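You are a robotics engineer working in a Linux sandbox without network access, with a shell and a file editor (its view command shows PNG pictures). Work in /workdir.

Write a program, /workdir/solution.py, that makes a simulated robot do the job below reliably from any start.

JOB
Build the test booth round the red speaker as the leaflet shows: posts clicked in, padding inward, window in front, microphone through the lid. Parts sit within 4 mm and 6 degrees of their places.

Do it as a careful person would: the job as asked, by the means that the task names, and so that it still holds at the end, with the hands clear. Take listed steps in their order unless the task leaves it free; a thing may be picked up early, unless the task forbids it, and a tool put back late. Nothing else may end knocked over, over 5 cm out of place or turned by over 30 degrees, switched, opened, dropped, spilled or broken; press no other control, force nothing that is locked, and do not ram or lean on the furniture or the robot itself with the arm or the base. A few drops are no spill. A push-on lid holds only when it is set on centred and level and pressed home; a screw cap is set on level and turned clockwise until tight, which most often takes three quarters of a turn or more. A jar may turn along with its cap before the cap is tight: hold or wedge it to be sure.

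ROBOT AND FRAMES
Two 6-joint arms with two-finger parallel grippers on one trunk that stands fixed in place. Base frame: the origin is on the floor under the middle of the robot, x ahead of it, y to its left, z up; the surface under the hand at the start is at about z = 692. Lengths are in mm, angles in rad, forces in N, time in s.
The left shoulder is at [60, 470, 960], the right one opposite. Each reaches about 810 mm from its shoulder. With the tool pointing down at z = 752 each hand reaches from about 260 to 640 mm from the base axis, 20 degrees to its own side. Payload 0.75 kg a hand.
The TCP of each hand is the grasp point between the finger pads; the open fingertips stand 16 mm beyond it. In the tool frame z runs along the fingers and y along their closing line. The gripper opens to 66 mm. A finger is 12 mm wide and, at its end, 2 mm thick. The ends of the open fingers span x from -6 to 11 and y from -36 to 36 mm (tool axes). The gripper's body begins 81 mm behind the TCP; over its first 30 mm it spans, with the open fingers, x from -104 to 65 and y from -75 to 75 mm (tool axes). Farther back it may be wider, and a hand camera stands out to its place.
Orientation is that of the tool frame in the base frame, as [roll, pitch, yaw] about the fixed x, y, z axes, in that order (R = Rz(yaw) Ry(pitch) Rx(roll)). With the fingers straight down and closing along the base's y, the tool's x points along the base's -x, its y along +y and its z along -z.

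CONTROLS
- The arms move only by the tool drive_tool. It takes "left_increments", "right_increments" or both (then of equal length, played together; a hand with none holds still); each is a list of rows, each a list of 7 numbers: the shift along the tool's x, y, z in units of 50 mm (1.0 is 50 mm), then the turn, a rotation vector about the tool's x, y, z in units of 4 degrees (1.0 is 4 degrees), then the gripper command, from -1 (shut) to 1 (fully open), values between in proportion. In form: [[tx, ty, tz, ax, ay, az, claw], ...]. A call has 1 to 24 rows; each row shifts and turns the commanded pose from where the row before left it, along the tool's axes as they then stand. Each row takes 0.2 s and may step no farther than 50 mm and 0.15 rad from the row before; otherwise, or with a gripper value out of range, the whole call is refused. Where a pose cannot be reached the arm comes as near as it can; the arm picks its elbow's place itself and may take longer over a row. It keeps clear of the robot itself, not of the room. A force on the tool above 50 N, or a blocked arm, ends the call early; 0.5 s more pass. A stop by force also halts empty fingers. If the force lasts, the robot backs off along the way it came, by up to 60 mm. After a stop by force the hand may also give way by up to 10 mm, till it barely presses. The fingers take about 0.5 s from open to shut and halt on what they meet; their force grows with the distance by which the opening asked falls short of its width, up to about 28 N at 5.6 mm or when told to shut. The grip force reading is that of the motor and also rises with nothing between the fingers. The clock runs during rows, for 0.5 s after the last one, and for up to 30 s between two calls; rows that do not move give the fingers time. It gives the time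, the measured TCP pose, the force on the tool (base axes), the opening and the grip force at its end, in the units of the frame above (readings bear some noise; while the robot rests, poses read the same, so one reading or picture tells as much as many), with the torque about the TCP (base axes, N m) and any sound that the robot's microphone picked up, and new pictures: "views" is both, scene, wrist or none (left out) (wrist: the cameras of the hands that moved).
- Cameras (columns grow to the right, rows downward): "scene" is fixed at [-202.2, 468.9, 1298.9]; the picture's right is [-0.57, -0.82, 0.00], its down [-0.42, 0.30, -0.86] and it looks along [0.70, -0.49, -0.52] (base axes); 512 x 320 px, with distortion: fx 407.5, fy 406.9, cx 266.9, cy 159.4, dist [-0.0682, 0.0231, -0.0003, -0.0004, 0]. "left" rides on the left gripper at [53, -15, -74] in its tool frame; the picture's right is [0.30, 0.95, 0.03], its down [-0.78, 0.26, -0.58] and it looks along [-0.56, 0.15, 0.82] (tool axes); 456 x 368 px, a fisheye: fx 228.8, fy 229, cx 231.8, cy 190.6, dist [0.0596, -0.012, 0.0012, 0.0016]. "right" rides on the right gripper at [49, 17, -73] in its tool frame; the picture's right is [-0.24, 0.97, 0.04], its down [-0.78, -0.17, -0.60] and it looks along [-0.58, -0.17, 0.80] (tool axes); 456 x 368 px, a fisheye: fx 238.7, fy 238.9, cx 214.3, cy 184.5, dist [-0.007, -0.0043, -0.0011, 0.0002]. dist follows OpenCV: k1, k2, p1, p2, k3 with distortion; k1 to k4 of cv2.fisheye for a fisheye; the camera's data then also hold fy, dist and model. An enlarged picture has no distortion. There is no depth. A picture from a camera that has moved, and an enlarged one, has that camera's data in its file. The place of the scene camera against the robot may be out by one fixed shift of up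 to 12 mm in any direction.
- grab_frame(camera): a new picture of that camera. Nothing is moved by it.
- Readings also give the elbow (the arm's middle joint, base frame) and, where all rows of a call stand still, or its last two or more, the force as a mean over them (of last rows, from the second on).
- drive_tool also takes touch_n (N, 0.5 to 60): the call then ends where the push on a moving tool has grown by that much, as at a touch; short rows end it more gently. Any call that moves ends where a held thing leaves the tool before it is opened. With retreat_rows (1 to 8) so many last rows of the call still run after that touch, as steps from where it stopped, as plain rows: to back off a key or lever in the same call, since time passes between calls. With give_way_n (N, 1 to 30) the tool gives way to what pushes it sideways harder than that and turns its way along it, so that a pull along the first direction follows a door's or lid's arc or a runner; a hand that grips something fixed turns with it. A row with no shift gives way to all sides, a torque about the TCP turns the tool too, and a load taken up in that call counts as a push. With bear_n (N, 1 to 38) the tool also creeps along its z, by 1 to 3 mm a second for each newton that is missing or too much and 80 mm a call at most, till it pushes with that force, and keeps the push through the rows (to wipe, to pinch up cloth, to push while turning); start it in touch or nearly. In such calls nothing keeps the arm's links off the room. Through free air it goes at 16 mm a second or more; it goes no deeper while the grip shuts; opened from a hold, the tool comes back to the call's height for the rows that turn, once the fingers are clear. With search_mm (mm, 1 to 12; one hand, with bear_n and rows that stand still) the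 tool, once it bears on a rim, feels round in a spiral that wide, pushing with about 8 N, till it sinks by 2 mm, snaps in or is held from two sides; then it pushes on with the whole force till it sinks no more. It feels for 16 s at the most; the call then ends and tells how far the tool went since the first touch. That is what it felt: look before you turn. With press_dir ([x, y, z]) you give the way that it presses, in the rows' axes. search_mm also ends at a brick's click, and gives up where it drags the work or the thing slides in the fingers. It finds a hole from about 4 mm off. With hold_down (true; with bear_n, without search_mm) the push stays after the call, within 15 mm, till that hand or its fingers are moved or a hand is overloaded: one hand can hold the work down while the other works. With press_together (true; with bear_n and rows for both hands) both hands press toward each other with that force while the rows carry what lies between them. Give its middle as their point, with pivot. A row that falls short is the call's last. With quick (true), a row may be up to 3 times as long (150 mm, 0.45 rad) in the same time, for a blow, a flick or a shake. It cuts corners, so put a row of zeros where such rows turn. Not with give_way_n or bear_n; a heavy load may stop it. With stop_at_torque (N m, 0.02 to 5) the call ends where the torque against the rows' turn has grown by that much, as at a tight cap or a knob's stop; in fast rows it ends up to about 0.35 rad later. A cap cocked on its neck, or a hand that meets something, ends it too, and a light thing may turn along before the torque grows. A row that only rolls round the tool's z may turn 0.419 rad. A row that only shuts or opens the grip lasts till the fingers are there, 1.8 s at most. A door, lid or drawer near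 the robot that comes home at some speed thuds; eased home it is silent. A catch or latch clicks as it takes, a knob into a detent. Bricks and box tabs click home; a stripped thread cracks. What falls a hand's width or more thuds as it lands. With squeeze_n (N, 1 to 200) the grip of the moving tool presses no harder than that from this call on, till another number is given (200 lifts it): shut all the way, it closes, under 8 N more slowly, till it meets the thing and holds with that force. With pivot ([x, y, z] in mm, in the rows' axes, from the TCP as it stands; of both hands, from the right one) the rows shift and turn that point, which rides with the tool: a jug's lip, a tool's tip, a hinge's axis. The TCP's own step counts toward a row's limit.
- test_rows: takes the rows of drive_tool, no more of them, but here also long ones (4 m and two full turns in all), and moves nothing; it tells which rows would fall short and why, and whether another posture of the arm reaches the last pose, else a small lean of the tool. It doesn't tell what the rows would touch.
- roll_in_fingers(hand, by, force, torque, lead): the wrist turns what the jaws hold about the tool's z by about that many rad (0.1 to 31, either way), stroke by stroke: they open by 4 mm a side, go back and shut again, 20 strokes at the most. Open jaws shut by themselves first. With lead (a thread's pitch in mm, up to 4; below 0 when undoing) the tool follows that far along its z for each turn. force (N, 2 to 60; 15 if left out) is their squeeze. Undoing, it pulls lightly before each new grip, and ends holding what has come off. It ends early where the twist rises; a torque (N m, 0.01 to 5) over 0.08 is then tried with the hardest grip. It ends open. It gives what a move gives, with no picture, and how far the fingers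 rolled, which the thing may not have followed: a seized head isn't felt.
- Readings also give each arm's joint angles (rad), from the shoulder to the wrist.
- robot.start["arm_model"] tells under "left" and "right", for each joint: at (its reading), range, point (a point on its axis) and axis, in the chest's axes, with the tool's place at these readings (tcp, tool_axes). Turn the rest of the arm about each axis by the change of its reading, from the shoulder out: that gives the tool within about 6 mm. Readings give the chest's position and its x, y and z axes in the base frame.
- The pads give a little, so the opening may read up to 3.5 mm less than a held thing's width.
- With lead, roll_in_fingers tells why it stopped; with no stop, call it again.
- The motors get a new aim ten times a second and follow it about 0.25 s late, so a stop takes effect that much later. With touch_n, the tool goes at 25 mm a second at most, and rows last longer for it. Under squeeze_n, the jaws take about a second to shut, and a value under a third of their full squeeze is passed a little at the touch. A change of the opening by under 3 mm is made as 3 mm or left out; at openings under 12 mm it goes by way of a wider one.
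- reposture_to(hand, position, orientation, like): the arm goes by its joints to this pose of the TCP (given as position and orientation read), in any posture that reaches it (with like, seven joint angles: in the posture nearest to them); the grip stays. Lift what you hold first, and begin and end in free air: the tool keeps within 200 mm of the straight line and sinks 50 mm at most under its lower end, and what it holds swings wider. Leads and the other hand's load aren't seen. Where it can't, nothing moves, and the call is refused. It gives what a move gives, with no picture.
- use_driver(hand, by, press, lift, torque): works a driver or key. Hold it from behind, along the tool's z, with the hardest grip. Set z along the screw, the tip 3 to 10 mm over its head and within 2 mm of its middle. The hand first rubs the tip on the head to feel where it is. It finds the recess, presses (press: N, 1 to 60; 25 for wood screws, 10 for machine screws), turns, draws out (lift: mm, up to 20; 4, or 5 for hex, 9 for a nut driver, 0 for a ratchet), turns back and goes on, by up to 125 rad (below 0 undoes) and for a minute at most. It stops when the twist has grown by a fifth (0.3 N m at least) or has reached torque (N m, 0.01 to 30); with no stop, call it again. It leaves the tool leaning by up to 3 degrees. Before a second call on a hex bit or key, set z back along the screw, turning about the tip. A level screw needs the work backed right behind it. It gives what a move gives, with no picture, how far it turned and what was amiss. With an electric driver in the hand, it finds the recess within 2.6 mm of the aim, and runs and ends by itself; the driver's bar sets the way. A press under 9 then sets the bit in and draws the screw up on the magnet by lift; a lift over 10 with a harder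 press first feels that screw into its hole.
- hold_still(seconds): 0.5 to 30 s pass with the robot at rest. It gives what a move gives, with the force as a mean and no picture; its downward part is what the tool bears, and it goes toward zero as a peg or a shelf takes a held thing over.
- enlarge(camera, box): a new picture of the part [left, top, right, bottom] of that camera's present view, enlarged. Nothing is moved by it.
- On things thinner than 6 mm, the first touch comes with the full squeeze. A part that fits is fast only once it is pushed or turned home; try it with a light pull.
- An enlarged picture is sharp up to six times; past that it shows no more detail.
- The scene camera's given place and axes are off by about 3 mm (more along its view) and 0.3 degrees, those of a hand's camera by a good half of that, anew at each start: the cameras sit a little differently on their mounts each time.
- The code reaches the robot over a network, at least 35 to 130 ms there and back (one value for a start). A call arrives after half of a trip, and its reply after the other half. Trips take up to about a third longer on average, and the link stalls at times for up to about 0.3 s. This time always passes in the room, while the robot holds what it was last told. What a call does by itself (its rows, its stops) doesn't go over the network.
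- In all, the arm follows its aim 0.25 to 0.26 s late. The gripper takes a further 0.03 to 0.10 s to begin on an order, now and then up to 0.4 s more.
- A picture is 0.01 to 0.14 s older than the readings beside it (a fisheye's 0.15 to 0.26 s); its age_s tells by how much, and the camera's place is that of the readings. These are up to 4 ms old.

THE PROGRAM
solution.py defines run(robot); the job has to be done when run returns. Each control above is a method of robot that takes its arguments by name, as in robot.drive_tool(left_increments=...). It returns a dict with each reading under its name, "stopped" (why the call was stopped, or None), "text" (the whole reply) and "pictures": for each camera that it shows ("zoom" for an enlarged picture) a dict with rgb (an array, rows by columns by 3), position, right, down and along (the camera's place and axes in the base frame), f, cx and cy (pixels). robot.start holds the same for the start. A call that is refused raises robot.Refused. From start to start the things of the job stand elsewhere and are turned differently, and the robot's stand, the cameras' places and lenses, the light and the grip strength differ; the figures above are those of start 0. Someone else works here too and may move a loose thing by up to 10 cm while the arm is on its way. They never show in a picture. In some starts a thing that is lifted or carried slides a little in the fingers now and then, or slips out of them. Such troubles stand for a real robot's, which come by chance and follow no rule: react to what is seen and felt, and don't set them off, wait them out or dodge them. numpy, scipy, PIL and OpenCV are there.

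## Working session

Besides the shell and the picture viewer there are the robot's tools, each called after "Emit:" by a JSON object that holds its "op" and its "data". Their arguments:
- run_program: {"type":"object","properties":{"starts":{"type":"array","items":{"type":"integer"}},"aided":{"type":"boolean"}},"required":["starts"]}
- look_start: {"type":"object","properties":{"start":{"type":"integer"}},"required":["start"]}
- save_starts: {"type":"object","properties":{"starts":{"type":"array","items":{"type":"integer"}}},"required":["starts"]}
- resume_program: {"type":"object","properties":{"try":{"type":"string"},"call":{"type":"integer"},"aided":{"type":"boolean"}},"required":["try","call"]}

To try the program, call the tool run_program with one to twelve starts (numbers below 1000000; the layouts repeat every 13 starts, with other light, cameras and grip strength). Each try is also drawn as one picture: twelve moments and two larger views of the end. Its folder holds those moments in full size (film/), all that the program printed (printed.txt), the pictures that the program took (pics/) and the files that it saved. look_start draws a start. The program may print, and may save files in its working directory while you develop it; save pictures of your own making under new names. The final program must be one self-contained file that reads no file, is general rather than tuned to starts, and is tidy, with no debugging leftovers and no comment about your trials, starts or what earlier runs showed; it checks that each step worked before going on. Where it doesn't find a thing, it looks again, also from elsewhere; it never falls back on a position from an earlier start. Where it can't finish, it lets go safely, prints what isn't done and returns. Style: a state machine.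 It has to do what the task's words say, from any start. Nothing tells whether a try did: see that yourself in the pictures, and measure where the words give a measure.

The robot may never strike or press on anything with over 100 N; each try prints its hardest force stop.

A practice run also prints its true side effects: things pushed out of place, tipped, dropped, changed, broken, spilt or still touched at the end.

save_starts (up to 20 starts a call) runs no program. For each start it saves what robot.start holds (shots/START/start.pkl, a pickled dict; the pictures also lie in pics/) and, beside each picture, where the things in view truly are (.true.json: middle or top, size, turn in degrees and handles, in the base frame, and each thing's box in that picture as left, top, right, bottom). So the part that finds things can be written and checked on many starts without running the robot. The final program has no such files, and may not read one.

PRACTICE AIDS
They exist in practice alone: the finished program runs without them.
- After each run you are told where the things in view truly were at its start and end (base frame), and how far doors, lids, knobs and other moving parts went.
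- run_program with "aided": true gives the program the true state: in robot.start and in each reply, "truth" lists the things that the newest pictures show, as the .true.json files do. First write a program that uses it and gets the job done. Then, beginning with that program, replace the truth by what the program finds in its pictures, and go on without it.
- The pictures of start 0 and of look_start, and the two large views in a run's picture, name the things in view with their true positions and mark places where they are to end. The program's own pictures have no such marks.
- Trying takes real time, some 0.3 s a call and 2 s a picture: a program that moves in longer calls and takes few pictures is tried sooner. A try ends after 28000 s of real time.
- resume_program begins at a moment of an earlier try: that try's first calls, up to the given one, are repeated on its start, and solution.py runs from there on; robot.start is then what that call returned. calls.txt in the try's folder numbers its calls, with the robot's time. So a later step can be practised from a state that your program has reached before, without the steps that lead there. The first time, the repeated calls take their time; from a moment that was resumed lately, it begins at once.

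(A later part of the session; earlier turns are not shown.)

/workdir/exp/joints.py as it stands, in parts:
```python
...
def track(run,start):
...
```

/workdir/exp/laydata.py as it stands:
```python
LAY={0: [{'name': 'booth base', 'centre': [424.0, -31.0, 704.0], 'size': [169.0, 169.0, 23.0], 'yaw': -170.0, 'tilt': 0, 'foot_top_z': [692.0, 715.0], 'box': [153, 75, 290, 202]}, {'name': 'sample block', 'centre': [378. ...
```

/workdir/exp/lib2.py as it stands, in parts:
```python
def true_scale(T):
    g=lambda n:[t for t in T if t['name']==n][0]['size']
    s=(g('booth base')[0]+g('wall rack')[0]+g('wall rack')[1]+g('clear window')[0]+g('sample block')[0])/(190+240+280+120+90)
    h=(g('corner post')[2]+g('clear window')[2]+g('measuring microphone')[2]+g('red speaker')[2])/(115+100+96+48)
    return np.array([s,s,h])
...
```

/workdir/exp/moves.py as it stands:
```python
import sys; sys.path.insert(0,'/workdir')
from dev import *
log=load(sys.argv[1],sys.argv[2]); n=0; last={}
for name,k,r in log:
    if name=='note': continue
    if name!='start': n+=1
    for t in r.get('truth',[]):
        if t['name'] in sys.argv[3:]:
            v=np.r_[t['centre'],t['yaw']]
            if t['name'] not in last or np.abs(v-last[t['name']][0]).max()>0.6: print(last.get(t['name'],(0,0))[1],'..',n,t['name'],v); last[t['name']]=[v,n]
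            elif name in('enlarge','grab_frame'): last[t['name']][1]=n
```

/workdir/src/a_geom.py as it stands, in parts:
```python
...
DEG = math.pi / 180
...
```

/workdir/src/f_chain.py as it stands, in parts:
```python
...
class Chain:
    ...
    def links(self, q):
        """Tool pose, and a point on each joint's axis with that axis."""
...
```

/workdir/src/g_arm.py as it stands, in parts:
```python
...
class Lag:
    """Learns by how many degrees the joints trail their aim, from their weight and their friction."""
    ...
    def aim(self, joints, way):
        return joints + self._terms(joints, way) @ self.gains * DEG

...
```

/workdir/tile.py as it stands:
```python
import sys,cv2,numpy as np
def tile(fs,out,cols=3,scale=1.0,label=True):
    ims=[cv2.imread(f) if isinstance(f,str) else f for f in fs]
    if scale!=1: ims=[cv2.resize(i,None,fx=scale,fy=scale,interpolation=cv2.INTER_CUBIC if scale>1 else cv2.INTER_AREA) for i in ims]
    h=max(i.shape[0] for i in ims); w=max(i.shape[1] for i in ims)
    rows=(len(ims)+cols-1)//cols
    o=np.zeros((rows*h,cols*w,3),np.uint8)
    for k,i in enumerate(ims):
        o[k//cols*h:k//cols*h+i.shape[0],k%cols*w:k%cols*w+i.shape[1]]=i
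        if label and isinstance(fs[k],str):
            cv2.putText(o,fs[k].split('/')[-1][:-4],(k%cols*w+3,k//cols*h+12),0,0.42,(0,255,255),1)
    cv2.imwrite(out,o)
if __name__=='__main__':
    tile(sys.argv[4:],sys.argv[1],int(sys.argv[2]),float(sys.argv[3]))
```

```bash
cd /workdir && rm -f v/a.png; python3 - <<'E'
import cv2,glob
from tile import tile
d='runs/017_start4/'; f=cv2.imread(d+'film.png'); fs=sorted(glob.glob(d+'f[0-9]*.jpg'))
tile([cv2.resize(f[600:,:640],(588,368)),d+'lid.png']+fs[-2:],'v/a.png',2)
E
sed -n '/== lid/,$p' runs/017_start4/dbg.txt | cut -c1-150; head -24 runs/017_start4/dbg.txt | grep -v fit; echo ----9; sed -n '/== sample/,$p' runs/017_start9/dbg.txt | head -22 | cut -c1-150; echo ----0; grep -v 'fit.* ok' runs/017_start0/dbg.txt | cut -c1-150 | grep -v '^    \|^  File'
```

```text
== lid [ 0.   0.  96.7] call 551 0.0 R0@[ 0. 25.] [2.11 4.07]
  fit 125 ok lid 0.95/98 all 0.95 chi 3 [-1.  -0.4  0.5] [ 0.   0.  -0.3] call 554
  fit 126 ok lid 0.89/116 all 0.89 chi 14 [ 0.1  0.1 -0.3] [ 0.   0.  -0.1] call 557
  fit 127 ok lid 0.87/97 all 0.87 chi 2 [ 0.  -0.1  1.2] [ 0.1 -0.3  0. ] call 565
 then 0.0 R0@[ 0. 25.]
  fit 128 ok base 0.88/25 all 0.83 chi 1 [ 0.2 -0.1  0. ] [-0.  -0.   0.2] call 574
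  fit 129 ok lid 0.83/208 all 0.83 chi 2 [-0.3  0.3  0. ] [-0.2  0.  -0.1] call 574
   peck (0, 0) 4 [-0.4  0.1  1.5 -0.   0.1  0.1] 5.203801955313191 [0.7 0.5 1.2]
  fit 130 ok base 0.97/29 all 0.87 chi 0 [ 0.2 -0.1  0. ] [-0.   0.   0.1] call 580
  fit 131 ok lid 0.86/208 all 0.86 chi 1 [-0.1  0.2 -0. ] [ 0.   0.1 -0. ] call 580
   seen [-0.4  0.   1.4 -0.1 -0.1  0.1] [1.55 1.7  1.19 1.34]
   press 6 [-0.6 -0.5 -3.5 -0.2  0.2 -0.1] [1.6 1.7 6.6] 
   press 14 [-0.5 -0.5 -3.4 -0.1  0.2 -0.2] [ 0.5  0.3 14.1] 
   press 22 [-0.5 -0.7 -3.4 -0.1  0.2 -0.2] [ 1.5 -0.6 22.4] 
   press 30 [-0.7 -0.3 -6.   0.2  0.4 -0.4] [-2.8 -2.8 29.6] 
  fit 132 ok base 0.94/31 all 0.51 chi 0 [ 0.1 -0.   0. ] [ 0.  0. -0.] call 587
  fit 133 ok lid 0.73/206 all 0.73 chi 48 [-0.1  0.3  2.1] [0.2 0.2 0. ] call 587
   home [-0.6 -0.2 -4.1  0.   0.1 -0.3] [-4.14 -4.27 -3.93 -4.06]
  fit 134 ok lid 0.87/260 all 0.84 chi 16 [ 0.5 -0.2 -3.5] [-0.   0.1 -0.1] call 595
 final [-0.6  0.2 -3.4  0.  -0.1 -0.1]
== microphone [ 0.   0.  84.9] call 598 0.0 R0@[ 0. 70.] [2.15 4.04]
  fit 135 ok microphone 0.92/103 all 0.92 chi 14 [ 1.2 -0.4 -1.2] [-0.1  0.2 -0.1] call 601
  fit 136 ok microphone 0.88/113 all 0.88 chi 8 [-0.7  0.  -0.1] [-0. -0.  0.] call 604
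  fit 137 ok microphone 0.94/49 all 0.94 chi 2 [-1.2 -0.6  1. ] [-0.6  0.8  0. ] call 614
 then 0.1 R0@[ 0. 70.]
  fit 138 ok base 1.00/39 all 0.91 chi 4 [ 0.  -0.3  0. ] [-0.  -0.  -0.2] call 619
  fit 139 ok microphone 0.91/22 all 0.91 chi 0 [-0.  -0.1  0.1] [-0.1  0.  -0. ] call 619
   peck (0, 0) 4 [-0.7  1.  44.3  0.1  0.   0.1] 48.05736536103691 [0.4 0.7 1.9]
  fit 140 ok base 1.00/40 all 0.89 chi 5 [-0.   0.1 -0. ] [-0. -0.  0.] call 625
  fit 141 ok microphone 0.89/28 all 0.89 chi 0 [0.1 0.2 0.2] [ 0.1 -0.1  0. ] call 625
   seen [-0.1  0.7 44.5 -0.1 -0.1  0.1] [44.49 44.52 44.55 44.58]
   down [-1.2  1.2 29.   0.2  0.1  0.1] [-0.9  0.8  1.9]
   down [-0.7  0.7 13.2  0.  -0.1  0.3] [1.  0.4 2.2]
   down [-0.3  0.3 -0.8 -0.1 -0.   0.2] [0.3 0.5 1.8]
   press 6 [-1.4  0.2 -3.7  0.2  0.4  0. ] [-0.7  0.1  7.4] 
   press 14 [-1.5 -0.  -4.   0.2  0.5 -0.1] [ 1.2  0.9 16.1] 
  fit 142 ok base 1.00/45 all 0.91 chi 6 [ 0.5 -0.2 -0. ] [0.  0.  0.1] call 633
  fit 143 ok microphone 0.69/11 all 0.69 chi 0 [0.1 0.1 0.1] [ 0. -0.  0.] call 633
   home [-1.9  0.3 -4.2 -0.   0.3 -0.1] [-4.16 -4.29 -4.19 -4.32]
  fit 144 ok microphone 0.82/113 all 0.80 chi 21 [-0.  -0.9 -3.2] [ 0.6 -0.6  0.1] call 641
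 final [-0.8 -0.2 -3.2 -0.5 -0.7  0.1]
[2.07 2.07 1.39]
left [ 0.32 -0.05 -0.21 -1.56 -0.68  1.03] [0.28 0.19 0.14 0.05 0.06 0.22] [0.43 0.84 1.02 0.07 0.12 0.14] [2.1  5.34] [0.32 0.58]
right [-0.29 -0.31 -0.08  1.09 -1.15 -2.76] [0.24 0.11 0.1  0.04 0.07 0.21] [0.41 0.53 0.61 0.07 0.11 0.16] [2.12 5.45] [0.23 0.44]
== sample block [ 0.  0. -5.] call 51 2.0 R30@[ 0. 11.] [2.12 5.45]
 then 0.9 R30@[ 0. 11.]
----9
== sample block [ 0.  0. -5.] call 48 2.6 R30@[ 0. 11.] [-7.24 -6.19]
  fit 17 ok sample block 0.81/104 all 0.81 chi 3 [ 2.7 -0.8  0. ] [-0.   0.  -0.3] call 52
  fit 18 ok sample block 0.58/107 all 0.58 chi 23 [-0.1 -0.1  0. ] [0.  0.  0.1] call 56
  fit 19 ok sample block 0.80/162 all 0.80 chi 2 [-0.  -0.2  1.2] [-0.   0.1  0. ] call 64
 then 1.3 R30@[ 0. 11.]
  fit 20 ok base 0.98/174 all 0.98 chi 2 [ 0.2  0.1 -0. ] [ 0. -0. -0.] call 71
  fit 21 ok sample block 0.88/116 all 0.88 chi 1 [-0.1 -0.1  0.2] [ 0.1  0.2 -0. ] call 71
   peck (0, 0) 4 [-0.1 -0.   3.2 -0.   0.1 -0. ] 4.68294778366038 [-10.3  -4.3   6.1]
   peck (0, 0) 7 [-0.1 -0.   3.1 -0.   0.  -0. ] 4.68294778366038 [-12.5  -6.5  10.6]
  fit 22 ok base 0.96/167 all 0.96 chi 1 [ 0.1 -0.1  0. ] [-0.  -0.   0.1] call 78
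  fit 23 ok sample block 1.00/94 all 1.00 chi 1 [ 0.1  0.1 -0.1] [ 0.   0.1 -0. ] call 78
   seen [-0.   0.2  3.1  0.1  0.1 -0.2] [3.15 3.22 3.   3.07]
   peck (0, 0) 4 [ 0.6  0.7  3.3  0.1 -0.3  0.1] 4.68294778366038 [-11.7  -5.6   6.8]
   peck (0, 0) 7 [ 0.4  0.6  3.2  0.1 -0.3  0.1] 4.68294778366038 [ 3.8 -0.4 10.3]
  fit 24 ok base 0.99/170 all 0.99 chi 1 [-0.  0.  0.] [-0. -0. -0.] call 86
  fit 25 ok sample block 0.99/104 all 0.99 chi 0 [-0.   0.  -0.1] [ 0.   0.1 -0. ] call 86
   seen [ 0.7  0.7  3.1  0.1 -0.3  0.1] [2.8  2.89 3.22 3.32]
   peck (0, 0) 4 [-0.8  0.5  3.4  0.  -0.1  0.1] 4.68294778366038 [-5.7 -3.7  5.2]
   peck (0, 0) 7 [-0.9  0.4  3.3 -0.1 -0.1  0. ] 4.68294778366038 [-2.2 -2.6 10.9]
  fit 26 ok base 0.92/168 all 0.92 chi 1 [-0.  0.  0.] [-0. -0.  0.] call 94
  fit 27 ok sample block 0.99/97 all 0.99 chi 1 [-0.   0.1  0. ] [0. 0. 0.] call 94
   seen [-0.6  0.5  3.2 -0.1 -0.1 -0. ] [3.16 3.11 3.31 3.26]
----0
[-10.87 -10.87  -5.85]
left [ 0.46  0.08 -0.59 -0.55  2.41 -1.58] [0.33 0.15 0.1  0.04 0.06 0.22] [0.43 0.79 1.09 0.07 0.12 0.15] [-10.85  -2.95] [0.3  0.66]
right [ 0.34  0.01 -0.14 -0.19 -0.62 -1.55] [0.23 0.14 0.08 0.04 0.05 0.21] [0.47 0.66 0.81 0.07 0.12 0.15] [-10.99  -2.66] [0.24 0.48]
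== sample block [ 0.  0. -5.] call 54 2.8 R20@[ 0. 10.] [-10.99  -2.66]
 then 1.0 R20@[ 0. 10.]
   peck (0, 0) 4 [-0.2  0.   1.9  0.2 -0.3 -0. ] 4.864598575824647 [-6.9 -9.7  6.6]
   peck (0, 0) 7 [-0.7 -0.   1.8  0.1 -0.  -0.2] 4.864598575824647 [-0.9  1.5  9.7]
   seen [ 0.2 -0.4  1.7  0.  -0.5 -0.2] [1.34 1.34 2.08 2.09]
   press 6 [-1.  -0.2  1.9 -0.  -0.2 -0.3] [-2.9 -2.9 15.7] 
   home [-0.6 -0.7  2.3 -0.  -0.6 -0.3] [1.9  1.89 2.73 2.72]
 final [-0.2  0.   0.5  0.3  0.2  0.4]
== speaker [0.  0.  9.5] call 94 0.1 R10@[ 0. 32.] [-10.86  -2.95]
 then 0.0 R10@[ 0. 32.]
   peck (0, 0) 4 [-0.1 -0.6 -1.1 -0.  -0.1  0. ] 0.0 [-9.8 -8.7  3.9]
   seen [ 0.2 -0.6 -1.1 -0.1 -0.1  0.1] [-0.99 -1.11 -1.08 -1.19]
   home [-0.6 -1.7 -1.2 -0.5  0.1 -0. ] [-1.02 -1.04 -1.37 -1.4 ]
 final [-0.4 -1.  -1.4 -0.5 -0.2 -0.2]
== post [66.1 66.1  0. ] call 131 0.4 L20@[ 0. 72.] [-10.78  -2.96]
 then 0.3 L20@[ 0. 72.]
   peck (0, 0) 4 [-1.7  2.4 10.7  0.5  0.4 -0.2] 12.569843504373537 [-3.7  6.1  0.9]
   peck (0, 0) 7 [-1.6  3.   9.8  0.6  0.2  0.4] 12.569843504373537 [ 2.2 -1.8  5.2]
   seen [-1.3  2.5 10.2  0.8  0.   0.2] [10.36 10.13 10.37 10.14]
   down [-1.7  5.3 10.2  1.3  0.3  0.2] [-6.6 12.6  7.2]
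   down [-1.9  6.4 10.3  1.4  0.5 -0.2] [-8.1 11.9  7.3]
   down [-1.9  6.6 10.2  1.5  0.4  0. ] [ 3.3 -6.   9.3]
   down [-2.   6.6 10.2  1.5  0.4  0.2] [ 0.   1.1 10.2]
   down [-2.   6.8 10.2  1.6  0.4  0.2] [-1.9  0.7  9.1]
   down [-2.   6.8 10.3  1.5  0.4  0.2] [-6.9 12.4  6.5]
   down [-2.   6.8 10.2  1.5  0.4  0.2] [-4.5  8.   8.3]
   down [-2.   6.8 10.2  1.5  0.4  0.2] [-4.5  7.7  8.6]
   down [-2.   6.8 10.2  1.5  0.4  0.2] [-5.3  8.1  9.4]
   down [-2.   6.8 10.2  1.5  0.4  0.2] [-5.4  8.3  9.3]
   down [-2.   6.8 10.2  1.5  0.4  0.2] [-6.2  7.7  7.2]
   down [-2.   6.8 10.2  1.5  0.4  0.2] [-4.8  7.1  7.2]
   press 6 [-2.   6.8 10.2  1.5  0.5  0.1] [-1.4  2.  13.7] 
   press 14 [-2.   5.1  9.7  1.1  0.8 -0.2] [ 0.1 -2.  23.3] 
   press 22 [-2.5 -2.1  8.  -0.6  1.2 -0.7] [ 0.4 -0.7 30.4] 
   press 30 [ -0.9 -45.8 -52.1  -8.6  -0.1  -0.9] [-2.7  5.4 14.5] 
   press 38 [ -1.3 -46.3 -52.2  -9.    0.2  -1.1] [-2.5  3.8 20.5] 
   home [ -0.6 -46.5 -57.7  -9.6   0.3  -1.2] [-59.16 -56.21 -59.1  -56.16]
  fit 46 FAILED post 0.20/360 all 0.37 chi 2 [-0.2  0.5  0. ] [ 0.1  0.3 -1. ] call 185
 final [ 0.  0.  0.  0. -0.  0.]
== post [-66.1 -66.1   0. ] call 188 0.1 L10@[ 0. 72.] [-10.87  -3.68]
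 then 0.0 L10@[ 0. 72.]
   peck (0, 0) 4 [ 1.2 -1.7 10.3 -0.4 -0.2  0.1] 12.502787236492125 [-8.9  8.7  5.6]
   peck (0, 0) 7 [ 0.7 -1.1 10.  -0.3 -0.1  0.1] 12.502787236492125 [-5.7  5.   7.8]
   seen [ 1.  -1.7 10.5 -0.3 -0.2  0.4] [10.62 10.55 10.52 10.46]
   peck (0, 0) 4 [ 0.2 -0.1  9.4 -0.1 -0.1  0.1] 12.502787236492125 [-0.2 -0.7  2.4]
   seen [ 0.7  0.1 10.  -0.1 -0.3  0.1] [10.03  9.94 10.01  9.92]
   down [-0.3  0.3  0.2 -0.1 -0.   0. ] [ 0.6 -1.3  1.9]
   press 6 [-0.9  0.8 -0.3  0.1  0.1 -0. ] [ 3.2 -3.7 11.3] 
   press 14 [-0.8  0.1 -0.5 -0.1  0.4 -0.4] [ 3.  -3.3 17.2] 
  call 227 heard snap stopped None
   press 22 [-0.8 -0.1 -1.5 -0.2  0.6 -0.5] [  8.1 -10.2  22.3] snap
   home [-0.6  0.1 -1.4 -0.1  0.5 -0.5] [-1.49 -1.32 -1.52 -1.35]
 final [-0.1 -0.   0.7  0.1  0.1 -0.3]
== post [ 66.1 -66.1   0. ] call 239 0.0 L0@[ 0. 72.] [-10.83  -3.78]
 then 0.0 L0@[ 0. 72.]
   peck (0, 0) 4 [ 0.3  0.3  9.6 -0.  -0.1 -0. ] 12.504036137472145 [ 0.  -0.9  1.2]
   peck (0, 0) 7 [ 0.2  0.2  6.2 -0.  -0.1 -0. ] 12.504036137472145 [-1.8  1.   1.9]
   seen [ 0.9 -0.   6.7 -0.1 -0.3  0. ] [6.76 6.66 6.72 6.62]
   down [ 0.4  0.3 -0.  -0.  -0.1 -0. ] [ 0.1 -0.4  2.3]
   press 6 [ 0.3  0.8 -0.3  0.1 -0.1 -0. ] [ 2.  -2.7 10. ] 
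   press 14 [ 0.4  0.8 -0.6  0.2 -0.1 -0. ] [ 3.3 -5.7 17.6] 
  call 272 heard snap stopped None
   press 22 [-0.2  0.1 -1.8  0.  -0.2  0.4] [-3.   2.7 22.6] snap
   home [ 0.5 -0.1 -1.3 -0.  -0.3  0.3] [-1.21 -1.31 -1.21 -1.32]
 final [-0.1  0.2  0.3  0.   0.1  0.1]
== post [-66.1  66.1   0. ] call 286 0.7 R30@[ 0. 72.] [-10.82  -3.83]
 then 0.3 R30@[ 0. 72.]
   peck (0, 0) 4 [-0.3  0.1 11.1  0.1  0.2 -0.1] 12.495811261484853 [-8.8 -5.7  2.7]
   peck (0, 0) 7 [-0.4  0.4  8.   0.   0.1  0.1] 12.495811261484853 [-8.7 -4.8  2. ]
   seen [ 0.1  0.2  8.5 -0.  -0.  -0. ] [8.48 8.47 8.48 8.47]
   down [-1.1  0.2  2.1 -0.1  0.2  0.1] [-4.4 -3.9  3.6]
   press 6 [-1.1  0.6  1.8  1.   0.8  1.1] [-3.6 -2.1 11.7] 
   press 14 [-2.3  4.3  1.   3.   2.3  3.1] [-6.4 -0.4 21.3] 
   press 22 [ -2.2  15.6 -11.5   6.5   3.4   4.7] [ 5.8  9.9 20.4] 
   press 30 [ -3.7  24.8 -20.7   9.5   4.7   6.7] [ 3.6  9.  21.6] 
  call 321 heard None stopped stopped in row 4 (right hand): the held thing left the tool; the commanded pose is now the measured one
Traceback (most recent call last):
<run_path>.Setback: the right arm was stopped: stopped in row 4 (right hand): the held thing left the tool; the commanded pose is now the measured one
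```

View /workdir/v/a.png

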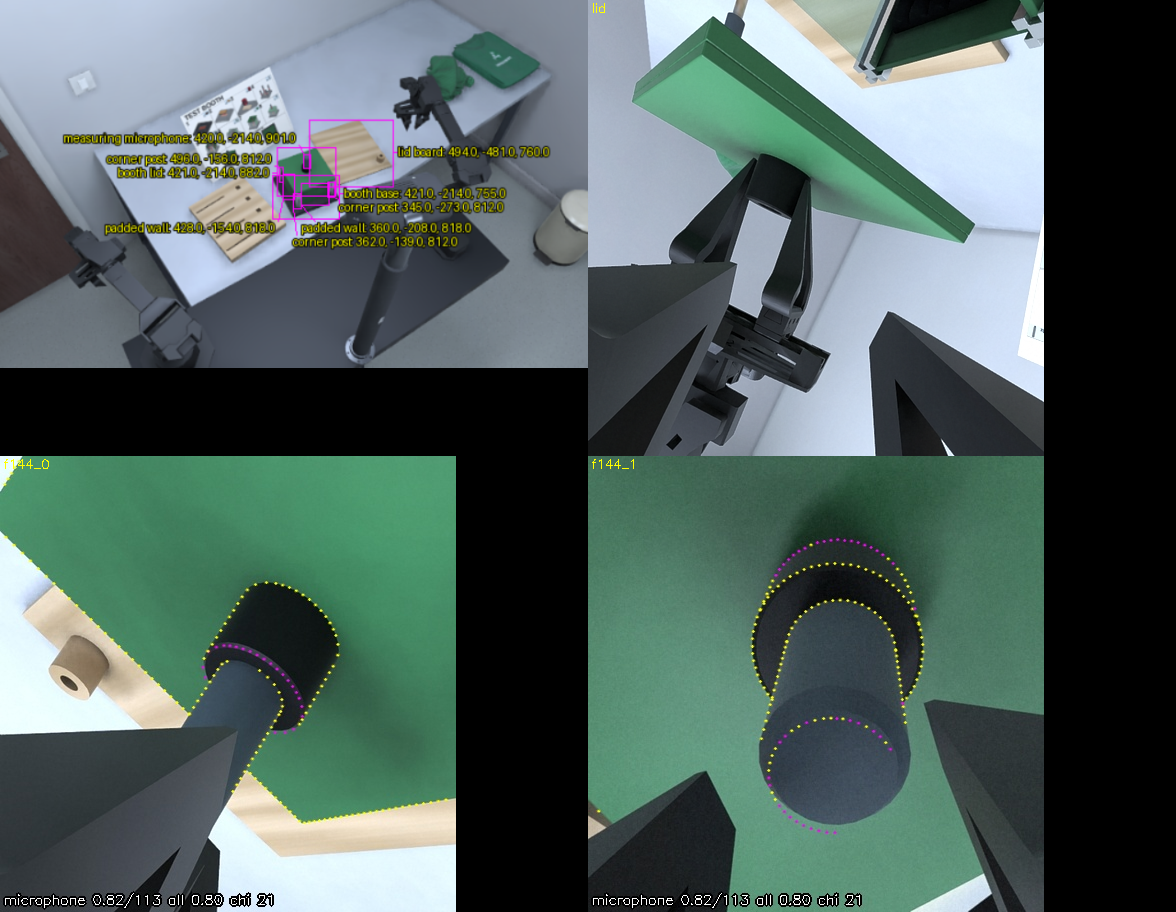

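```bash
cd /workdir && head -1 runs/017_start9/dbg.txt; python3 exp/joints.py 17 0 right 316 321;  python3 exp/moves.py 17 4 'wall rack' 'booth base' 'lid board'; grep -v 'fit.* ok' runs/017_start4/dbg.txt | sed -n '/== post/,/== lid/p' | grep -v 'then\|seen\|down' | cut -c1-110; cat > exp/p5.py <<'E'
import sys; sys.path.insert(0,'/workdir'); sys.path.insert(0,'/workdir/exp')
from joints import *
for run,st in((17,0),(17,4),(11,0)):
    o,ch=track(run,st); D=[]
    for s in o:
        for e in o[s]:
            if e['F'][2]>8 and e['c'][-1] is not None:
                T,P,A=ch[s].links(e['q']); tau=(np.cross(A,T[:3,3]-P)@e['F'])/1000+A@e['M']; L=Lag(ch[s])
                D.append((e['c'][-1]-L.aim(e['q'],np.zeros(6)),-tau))
    D=np.array(D); D=D[np.abs(D[:,0]).max(1)<.3]; a,t=D[:,0],D[:,1]
    print(len(D),'K',(a*t).sum(0)/(a*a).sum(0),(t*t).sum(0)/(a*t).sum(0),np.abs(a).max(0)/DEG)
E
python3 exp/p5.py
```

```text
[-7.17 -7.17 -7.24]
317 4 dq [ 0.28  2.82 -0.19  0.77 -2.52 -2.98] c-q [-0.37  0.3   0.28 -1.01 -0.27 -0.37] tau/K [ 0.64 -1.51 -0.65  5.83  1.25  0.19]
318 4 dq [ 0.54 -0.21 -0.11 -2.59 -0.1  -0.3 ] c-q [-0.91  1.65  1.08 -2.33 -0.15 -0.06] tau/K [ 2.77 -2.83 -1.37 13.05  1.57  1.3 ]
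319 4 dq [ 0.46  0.57  0.49 -3.86 -0.99  0.24] c-q [-1.37  2.23  1.28 -2.37  0.86 -0.3 ] tau/K [ 2.27 -3.41 -2.71 16.78 -3.49  1.94]
320 4 dq [ 0.46  0.54  0.17 -3.5  -0.76 -0.27] c-q [-1.83  2.84  1.79 -2.78  1.64 -0.03] tau/K [ 3.18 -3.51 -2.62 15.45 -2.9   0.73]
321 4 dq [-1.54  3.62  2.5  -5.17  1.28  0.03] c-q [-0.29  0.36 -0.02 -1.52  0.38 -0.06] tau/K [ 0.22  0.2   0.49 -1.08  1.65  0.05]
0 .. 0 booth base [ 421. -214.  755.   -7.]
0 .. 0 wall rack [447.  77. 756. -83.]
0 .. 0 lid board [ 496. -481.  760.  -98.]
329 .. 332 wall rack [446.  77. 756. -83.]
376 .. 379 wall rack [446.  74. 756. -83.]
604 .. 610 lid board [ 494. -481.  760.  -99.]
== post [-66.1  66.1   0. ] call 134 1.5 L40@[ 0. 88.] [2.16 5.47]
   peck (0, 0) 4 [-0.1 -2.4  9.8 -0.3  0.   0.2] 13.680716139197294 [ 6.5 -9.2  4.6]
   press 6 [-0.3  1.9 -3.5  1.  -1.  -0.8] [-0.2 -0.2  8.8] 
  call 175 heard snap stopped None
   press 14 [ 2.8  4.1 -4.   2.  -2.7 -1.5] [  7.3 -15.7  17.8] snap
   home [ 1.3 -3.6 -2.6 -2.6 -1.7 -1.6] [-3.31 -2.7  -2.41 -1.79]
 final [-0.1  0.   0.5  0.  -0.  -0.4]
== post [-66.1 -66.1   0. ] call 189 0.0 R0@[ 0. 72.] [2.25 4.93]
   peck (0, 0) 4 [ 0.2 -0.9  9.7 -0.2  0.1 -0.2] 13.615942325271714 [0.  0.5 2.6]
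  call 221 heard snap stopped None
   press 6 [ 0.   0.3 -2.   0.2  0.  -0. ] [2.  2.3 8.7] snap
   home [-0.1 -0.2 -2.2 -0.2 -0.1 -0.1] [-2.18 -2.11 -2.22 -2.15]
 final [ 0.  -0.4  0.2 -0.3  0.   0. ]
== post [ 66.1 -66.1   0. ] call 234 0.1 R10@[ 0. 72.] [2.19 4.54]
   peck (0, 0) 4 [ 0.7 -0.3  9.6  0.1  0.  -0.2] 13.57764305221889 [ 0.7 -0.6  3.1]
  call 261 heard snap stopped None
   press 6 [ 0.9  0.2  0.6  0.2 -0.1 -0.2] [ 1.1 -0.4 11.8] snap
   home [-0.1  0.2  0.6  0.2  0.1 -0.2] [0.53 0.57 0.6  0.65]
 final [ 0.  -0.  -0.6 -0.2 -0.6  0.5]
== post [66.1 66.1  0. ] call 274 0.4 R30@[ 0. 72.] [2.16 4.42]
   peck (0, 0) 4 [ 1.2  2.3 13.7  0.4 -0.3  0.2] 13.564249335019984 [-0.1  0.9  6.6]
   peck (0, 0) 7 [ 2.   2.5 13.5  0.5 -0.5  0.4] 13.564249335019984 [0.3 0.6 9.6]
   peck (0, 0) 4 [-0.   0.7 10.1  0.1  0.1  0.1] 13.564249335019984 [ 0.9 -0.7  2.3]
  call 310 heard snap stopped None
   press 6 [ 0.3  0.5  1.4  0.7  0.4 -0.5] [-0.7 -2.2 14.1] snap
   home [-0.3  0.7  1.2  0.7  0.7 -0.5] [0.94 1.19 1.17 1.42]
 final [-0.1 -0.1  0.6  0.2 -0.  -0.4]
== padded wall [66.1 -0.  -0. ] call 322 0.9 R40@[ 0. 88.] [2.1  4.33]
   peck (0, 0) 4 [ -0.9  -0.8 102.4  -0.2   0.1   0.1] 106.08535939559914 [1.2 0.7 2.1]
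   press 6 [-2.3  0.  -2.  -0.6  0.8  1.2] [ 0.5  1.9 11.8] 
   press 14 [-5.2 -2.4 -2.2 -2.1  2.4  2.6] [ 2.1  5.  24.3] 
   home [ 6.8 -2.  -1.5 -2.  -2.5  2.3] [-4.   -4.65  1.12  0.47]
 final [ 0.4  0.3 -1.9 -0.3  0.5  0.5]
== padded wall [ 0.  66.1 -0. ] call 369 4.4 L60@[42. 90.] R0@[-14.  84.] [2.12 4.28]
   peck (0, 0) 4 [  0.4  -0.7 101.1  -0.1  -0.   -0. ] 106.05089968951465 [1.6 1.3 1.9]
   press 6 [ 0.8  0.8 -1.6  0.  -0.1 -0. ] [-4.7 -3.4  8.7] 
   press 14 [ 0.4  0.5 -1.6 -0.1 -0.1 -0.1] [-3.1 -3.7 17.6] 
   home [ 0.3 -0.1 -2.7 -0.4  0.6  0.3] [-2.05 -2.16 -3.27 -3.39]
 final [ 0.3  0.1 -0.3 -0.2  0.4  0.5]
== padded wall [-66.1   0.   -0. ] call 434 5.0 L60@[42. 90.] R0@[-14.  84.] [2.1 4.2]
   peck (0, 0) 4 [  0.    0.3 102.5   0.1   0.   -0. ] 105.96203951155705 [0.3 0.6 2.8]
   press 6 [ 0.2  0.4 -0.7  0.1  0.1 -0. ] [ 0.3  0.6 13.7] 
   press 14 [ 0.2  0.5 -0.7  0.1  0.1 -0. ] [ 3.5  2.6 21.4] 
   home [ 0.9 -0.6 -0.3 -0.2  0.1 -0. ] [-0.15 -0.21 -0.37 -0.44]
 final [ 0.   0.1 -0.3 -0.1  0.2  0.1]
== window [ -0.  -66.1  -0. ] call 504 0.5 R30@[ 0. 76.] [2.14 4.2 ]
   peck (0, 0) 4 [ -0.    0.3 102.   -0.    0.1   0. ] 105.95875744963531 [0.7 0.3 2. ]
   press 6 [ 0.5 -0.3  0.5 -0.   0.   0. ] [ 5.7  3.  16.3] 
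   press 14 [ 2.2 -1.4  0.2 -0.6 -1.   0.9] [ 0.7  2.5 28. ] 
   home [ 1.7 -0.8  0.6 -0.5 -0.1  0.9] [0.71 0.75 0.49 0.53]
 final [ 0.1 -0.7  0.9  0.4 -0.1  0.2]
== lid [ 0.   0.  96.7] call 551 0.0 R0@[ 0. 25.] [2.11 4.07]
16 K [ 77.16 238.34 250.07  54.65  75.56  23.21] [ 91.34 241.37 267.53  56.28 115.19  79.  ] [1.83 4.81 2.37 2.89 1.86 0.55]
18 K [ 64.64 262.89 230.95  53.86  88.21  23.71] [113.69 266.03 241.83  54.35 119.83  48.82] [0.77 3.08 2.21 3.93 2.01 0.76]
20 K [ 61.95 272.64 207.05  45.89  83.37  14.12] [ 89.87 279.64 221.61  52.04 149.79  26.97] [1.39 4.23 3.19 1.63 1.61 0.94]
```

```bash
cd /workdir
python3 - <<'E'
import numpy as np
np.set_printoptions(precision=1,suppress=True,linewidth=200)
exec(open('/workdir/exp/laydata.py').read()); exec(open('/workdir/exp/lib2.py').read().split('def draw')[0])
for n in ('booth base','sample block','red speaker','clear window','padded wall','booth lid','measuring microphone','corner post','wall rack','lid board','test booth leaflet'):
    S=np.array([np.array([t for t in T if t['name']==n][0]['size'])/true_scale(T) for T in LAY.values() if any(t['name']==n for t in T)]); print('%-22s'%n,S.mean(0),S.std(0))
print(np.array([true_scale(T)[1:]*100-100 for T in LAY.values()]).T)
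print([t for t in LAY[0] if t['name'] in('padded wall','test booth leaflet')][-2:])
E
```

```text
booth base             [190.1 190.1  24.1] [0.3 0.3 0.3]
sample block           [90.1 56.  14.9] [0.2 0.3 0.3]
red speaker            [49.8 49.8 48.1] [0.3 0.3 0.3]
clear window           [119.5   5.   99.9] [0.3 0.4 0.2]
padded wall            [119.5  16.9  99.9] [0.3 0.3 0.2]
booth lid              [160.5 160.5  35.3] [0.3 0.3 0.3]
measuring microphone   [21.9 21.9 96.3] [0.4 0.4 0.4]
corner post            [ 19.9  19.9 114.6] [0.3 0.3 0.2]
wall rack              [240.2 280.1  25.9] [0.3 0.3 0.3]
lid board              [240.3 280.1  35.3] [0.3 0.3 0.3]
test booth leaflet     [438.9 201.3 259.2] [9.6 4.4 3.5]
[[-10.9  -8.   -7.6 -11.1   2.1  -7.8 -10.1   0.5 -11.1  -7.2   2.1  -9.1   0. ]
 [ -5.8  -7.2  -5.8 -10.    1.4   1.9   7.    4.5  -5.   -7.2  11.7  -0.6  -0.8]]
[{'name': 'padded wall', 'centre': [470.0, 266.0, 743.0], 'size': [107.0, 15.0, 94.0], 'yaw': -78.0, 'tilt': 2, 'foot_top_z': [695.0, 790.0], 'box': [367, 137, 440, 176]}, {'name': 'test booth leaflet', 'centre': [691.0, -40.0, 813.0], 'size': [401.0, 184.0, 242.0], 'yaw': -79.0, 'tilt': 0, 'foot_top_z': [692.0, 934.0], 'box': [148, 199, 382, 370]}]
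```

```bash
cd /workdir && ls -la . src exp && wc -l src/*.py exp/*.py
```

```text
.:
total 56096
drwxr-xr-x 10 agent agent     4096 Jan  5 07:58 .
drwxr-xr-x 22 root  root      4096 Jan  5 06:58 ..
-rw-r--r--  1 agent agent       43 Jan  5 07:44 .gitignore
-rw-r--r--  1 agent agent      273 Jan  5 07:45 build.py
-rw-r--r--  1 agent agent 57219456 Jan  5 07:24 cal2.pkl
-rw-r--r--  1 agent agent     1230 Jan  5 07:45 dev.py
-rw-r--r--  1 agent agent      254 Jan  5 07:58 ed.py
drwxr-xr-x  2 agent agent     4096 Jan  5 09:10 exp
-rw-r--r--  1 agent agent    31222 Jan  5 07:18 layouts.pkl
drwxr-xr-x  4 agent agent     4096 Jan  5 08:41 old
drwxr-xr-x  2 agent agent     4096 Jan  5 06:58 pics
drwxr-xr-x 26 agent agent     4096 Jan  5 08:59 runs
drwxr-xr-x 42 agent agent     4096 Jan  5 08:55 shots
-rw-r--r--  1 agent agent      537 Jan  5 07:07 show_true.py
-rw-r--r--  1 agent agent   114751 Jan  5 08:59 solution.py
drwxr-xr-x  2 agent agent     4096 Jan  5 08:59 src
drwxr-xr-x  3 agent agent     4096 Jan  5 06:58 start0
-rw-r--r--  1 agent agent      781 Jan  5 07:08 tile.py
drwxr-xr-x  2 agent agent     4096 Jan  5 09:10 v

exp:
total 184
drwxr-xr-x  2 agent agent  4096 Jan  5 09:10 .
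drwxr-xr-x 10 agent agent  4096 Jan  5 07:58 ..
-rw-r--r--  1 agent agent   851 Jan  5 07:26 a4.py
-rw-r--r--  1 agent agent  1048 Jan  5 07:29 a5.py
-rw-r--r--  1 agent agent  1232 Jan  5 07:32 a6.py
-rw-r--r--  1 agent agent  1358 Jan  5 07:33 a7.py
-rw-r--r--  1 agent agent  3810 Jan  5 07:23 bundle.py
-rw-r--r--  1 agent agent  1087 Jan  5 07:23 cal.py
-rw-r--r--  1 agent agent  2028 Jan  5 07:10 e2.py
-rw-r--r--  1 agent agent  2173 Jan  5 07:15 e3.py
-rw-r--r--  1 agent agent  1754 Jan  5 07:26 e4.py
-rw-r--r--  1 agent agent   661 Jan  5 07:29 e5.py
-rw-r--r--  1 agent agent   601 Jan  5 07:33 e6.py
-rw-r--r--  1 agent agent  1658 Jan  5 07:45 e7.py
-rw-r--r--  1 agent agent  2291 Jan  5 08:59 e8.py
-rw-r--r--  1 agent agent  1122 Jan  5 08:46 e9.py
-rw-r--r--  1 agent agent  1041 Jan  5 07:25 err.py
-rw-r--r--  1 agent agent  2266 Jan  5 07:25 err2.py
-rw-r--r--  1 agent agent  1462 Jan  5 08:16 joints.py
-rw-r--r--  1 agent agent  1294 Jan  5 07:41 lag.py
-rw-r--r--  1 agent agent  1068 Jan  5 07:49 lag2.py
-rw-r--r--  1 agent agent  1283 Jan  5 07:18 lay.py
-rw-r--r--  1 agent agent 32660 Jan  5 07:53 laydata.py
-rw-r--r--  1 agent agent  2539 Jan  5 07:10 lib0.py
-rw-r--r--  1 agent agent  1163 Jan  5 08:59 lib1.py
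-rw-r--r--  1 agent agent  3728 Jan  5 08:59 lib2.py
-rw-r--r--  1 agent agent   527 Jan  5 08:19 moves.py
-rw-r--r--  1 agent agent  1011 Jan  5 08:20 p1.py
-rw-r--r--  1 agent agent   507 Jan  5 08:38 p2.py
-rw-r--r--  1 agent agent   960 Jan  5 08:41 p3.py
-rw-r--r--  1 agent agent   644 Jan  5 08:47 p4.py
-rw-r--r--  1 agent agent   597 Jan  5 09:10 p5.py
-rw-r--r--  1 agent agent  1176 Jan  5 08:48 plan2.py
-rw-r--r--  1 agent agent   987 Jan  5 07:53 plan_test.py
-rw-r--r--  1 agent agent  1427 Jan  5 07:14 pnp0.py
-rw-r--r--  1 agent agent  1834 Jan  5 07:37 reach.py
-rw-r--r--  1 agent agent  1057 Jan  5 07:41 stiff.py
-rw-r--r--  1 agent agent   997 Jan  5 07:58 sync.py
-rw-r--r--  1 agent agent  1296 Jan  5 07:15 t1.py

src:
total 108
drwxr-xr-x  2 agent agent  4096 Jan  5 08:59 .
drwxr-xr-x 10 agent agent  4096 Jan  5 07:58 ..
-rw-r--r--  1 agent agent  2091 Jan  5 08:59 a_geom.py
-rw-r--r--  1 agent agent  2965 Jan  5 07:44 b_picture.py
-rw-r--r--  1 agent agent  8864 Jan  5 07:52 c_shapes.py
-rw-r--r--  1 agent agent  3494 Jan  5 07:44 d_belief.py
-rw-r--r--  1 agent agent 13221 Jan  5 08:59 e_fit.py
-rw-r--r--  1 agent agent  3434 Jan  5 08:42 f_chain.py
-rw-r--r--  1 agent agent 11500 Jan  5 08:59 g_arm.py
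-rw-r--r--  1 agent agent  4577 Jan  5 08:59 h_parts.py
-rw-r--r--  1 agent agent  6208 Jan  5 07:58 i_space.py
-rw-r--r--  1 agent agent  8293 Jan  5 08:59 j_plan.py
-rw-r--r--  1 agent agent  4365 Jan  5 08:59 k_sight.py
-rw-r--r--  1 agent agent  5893 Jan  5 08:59 m_hands.py
    85 src/a_geom.py
    60 src/b_picture.py
   205 src/c_shapes.py
    91 src/d_belief.py
   244 src/e_fit.py
    74 src/f_chain.py
   247 src/g_arm.py
    90 src/h_parts.py
   123 src/i_space.py
   153 src/j_plan.py
   101 src/k_sight.py
   131 src/m_hands.py
    16 exp/a4.py
    17 exp/a5.py
    21 exp/a6.py
    19 exp/a7.py
    53 exp/bundle.py
    20 exp/cal.py
    27 exp/e2.py
    40 exp/e3.py
    32 exp/e4.py
    17 exp/e5.py
    14 exp/e6.py
    26 exp/e7.py
    36 exp/e8.py
    16 exp/e9.py
    17 exp/err.py
    43 exp/err2.py
    24 exp/joints.py
    20 exp/lag.py
    18 exp/lag2.py
    20 exp/lay.py
     0 exp/laydata.py
    52 exp/lib0.py
    24 exp/lib1.py
    51 exp/lib2.py
    11 exp/moves.py
    15 exp/p1.py
     8 exp/p2.py
    16 exp/p3.py
    11 exp/p4.py
    11 exp/p5.py
    19 exp/plan2.py
    14 exp/plan_test.py
    24 exp/pnp0.py
    24 exp/reach.py
    17 exp/stiff.py
    14 exp/sync.py
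    27 exp/t1.py
  2438 total
```

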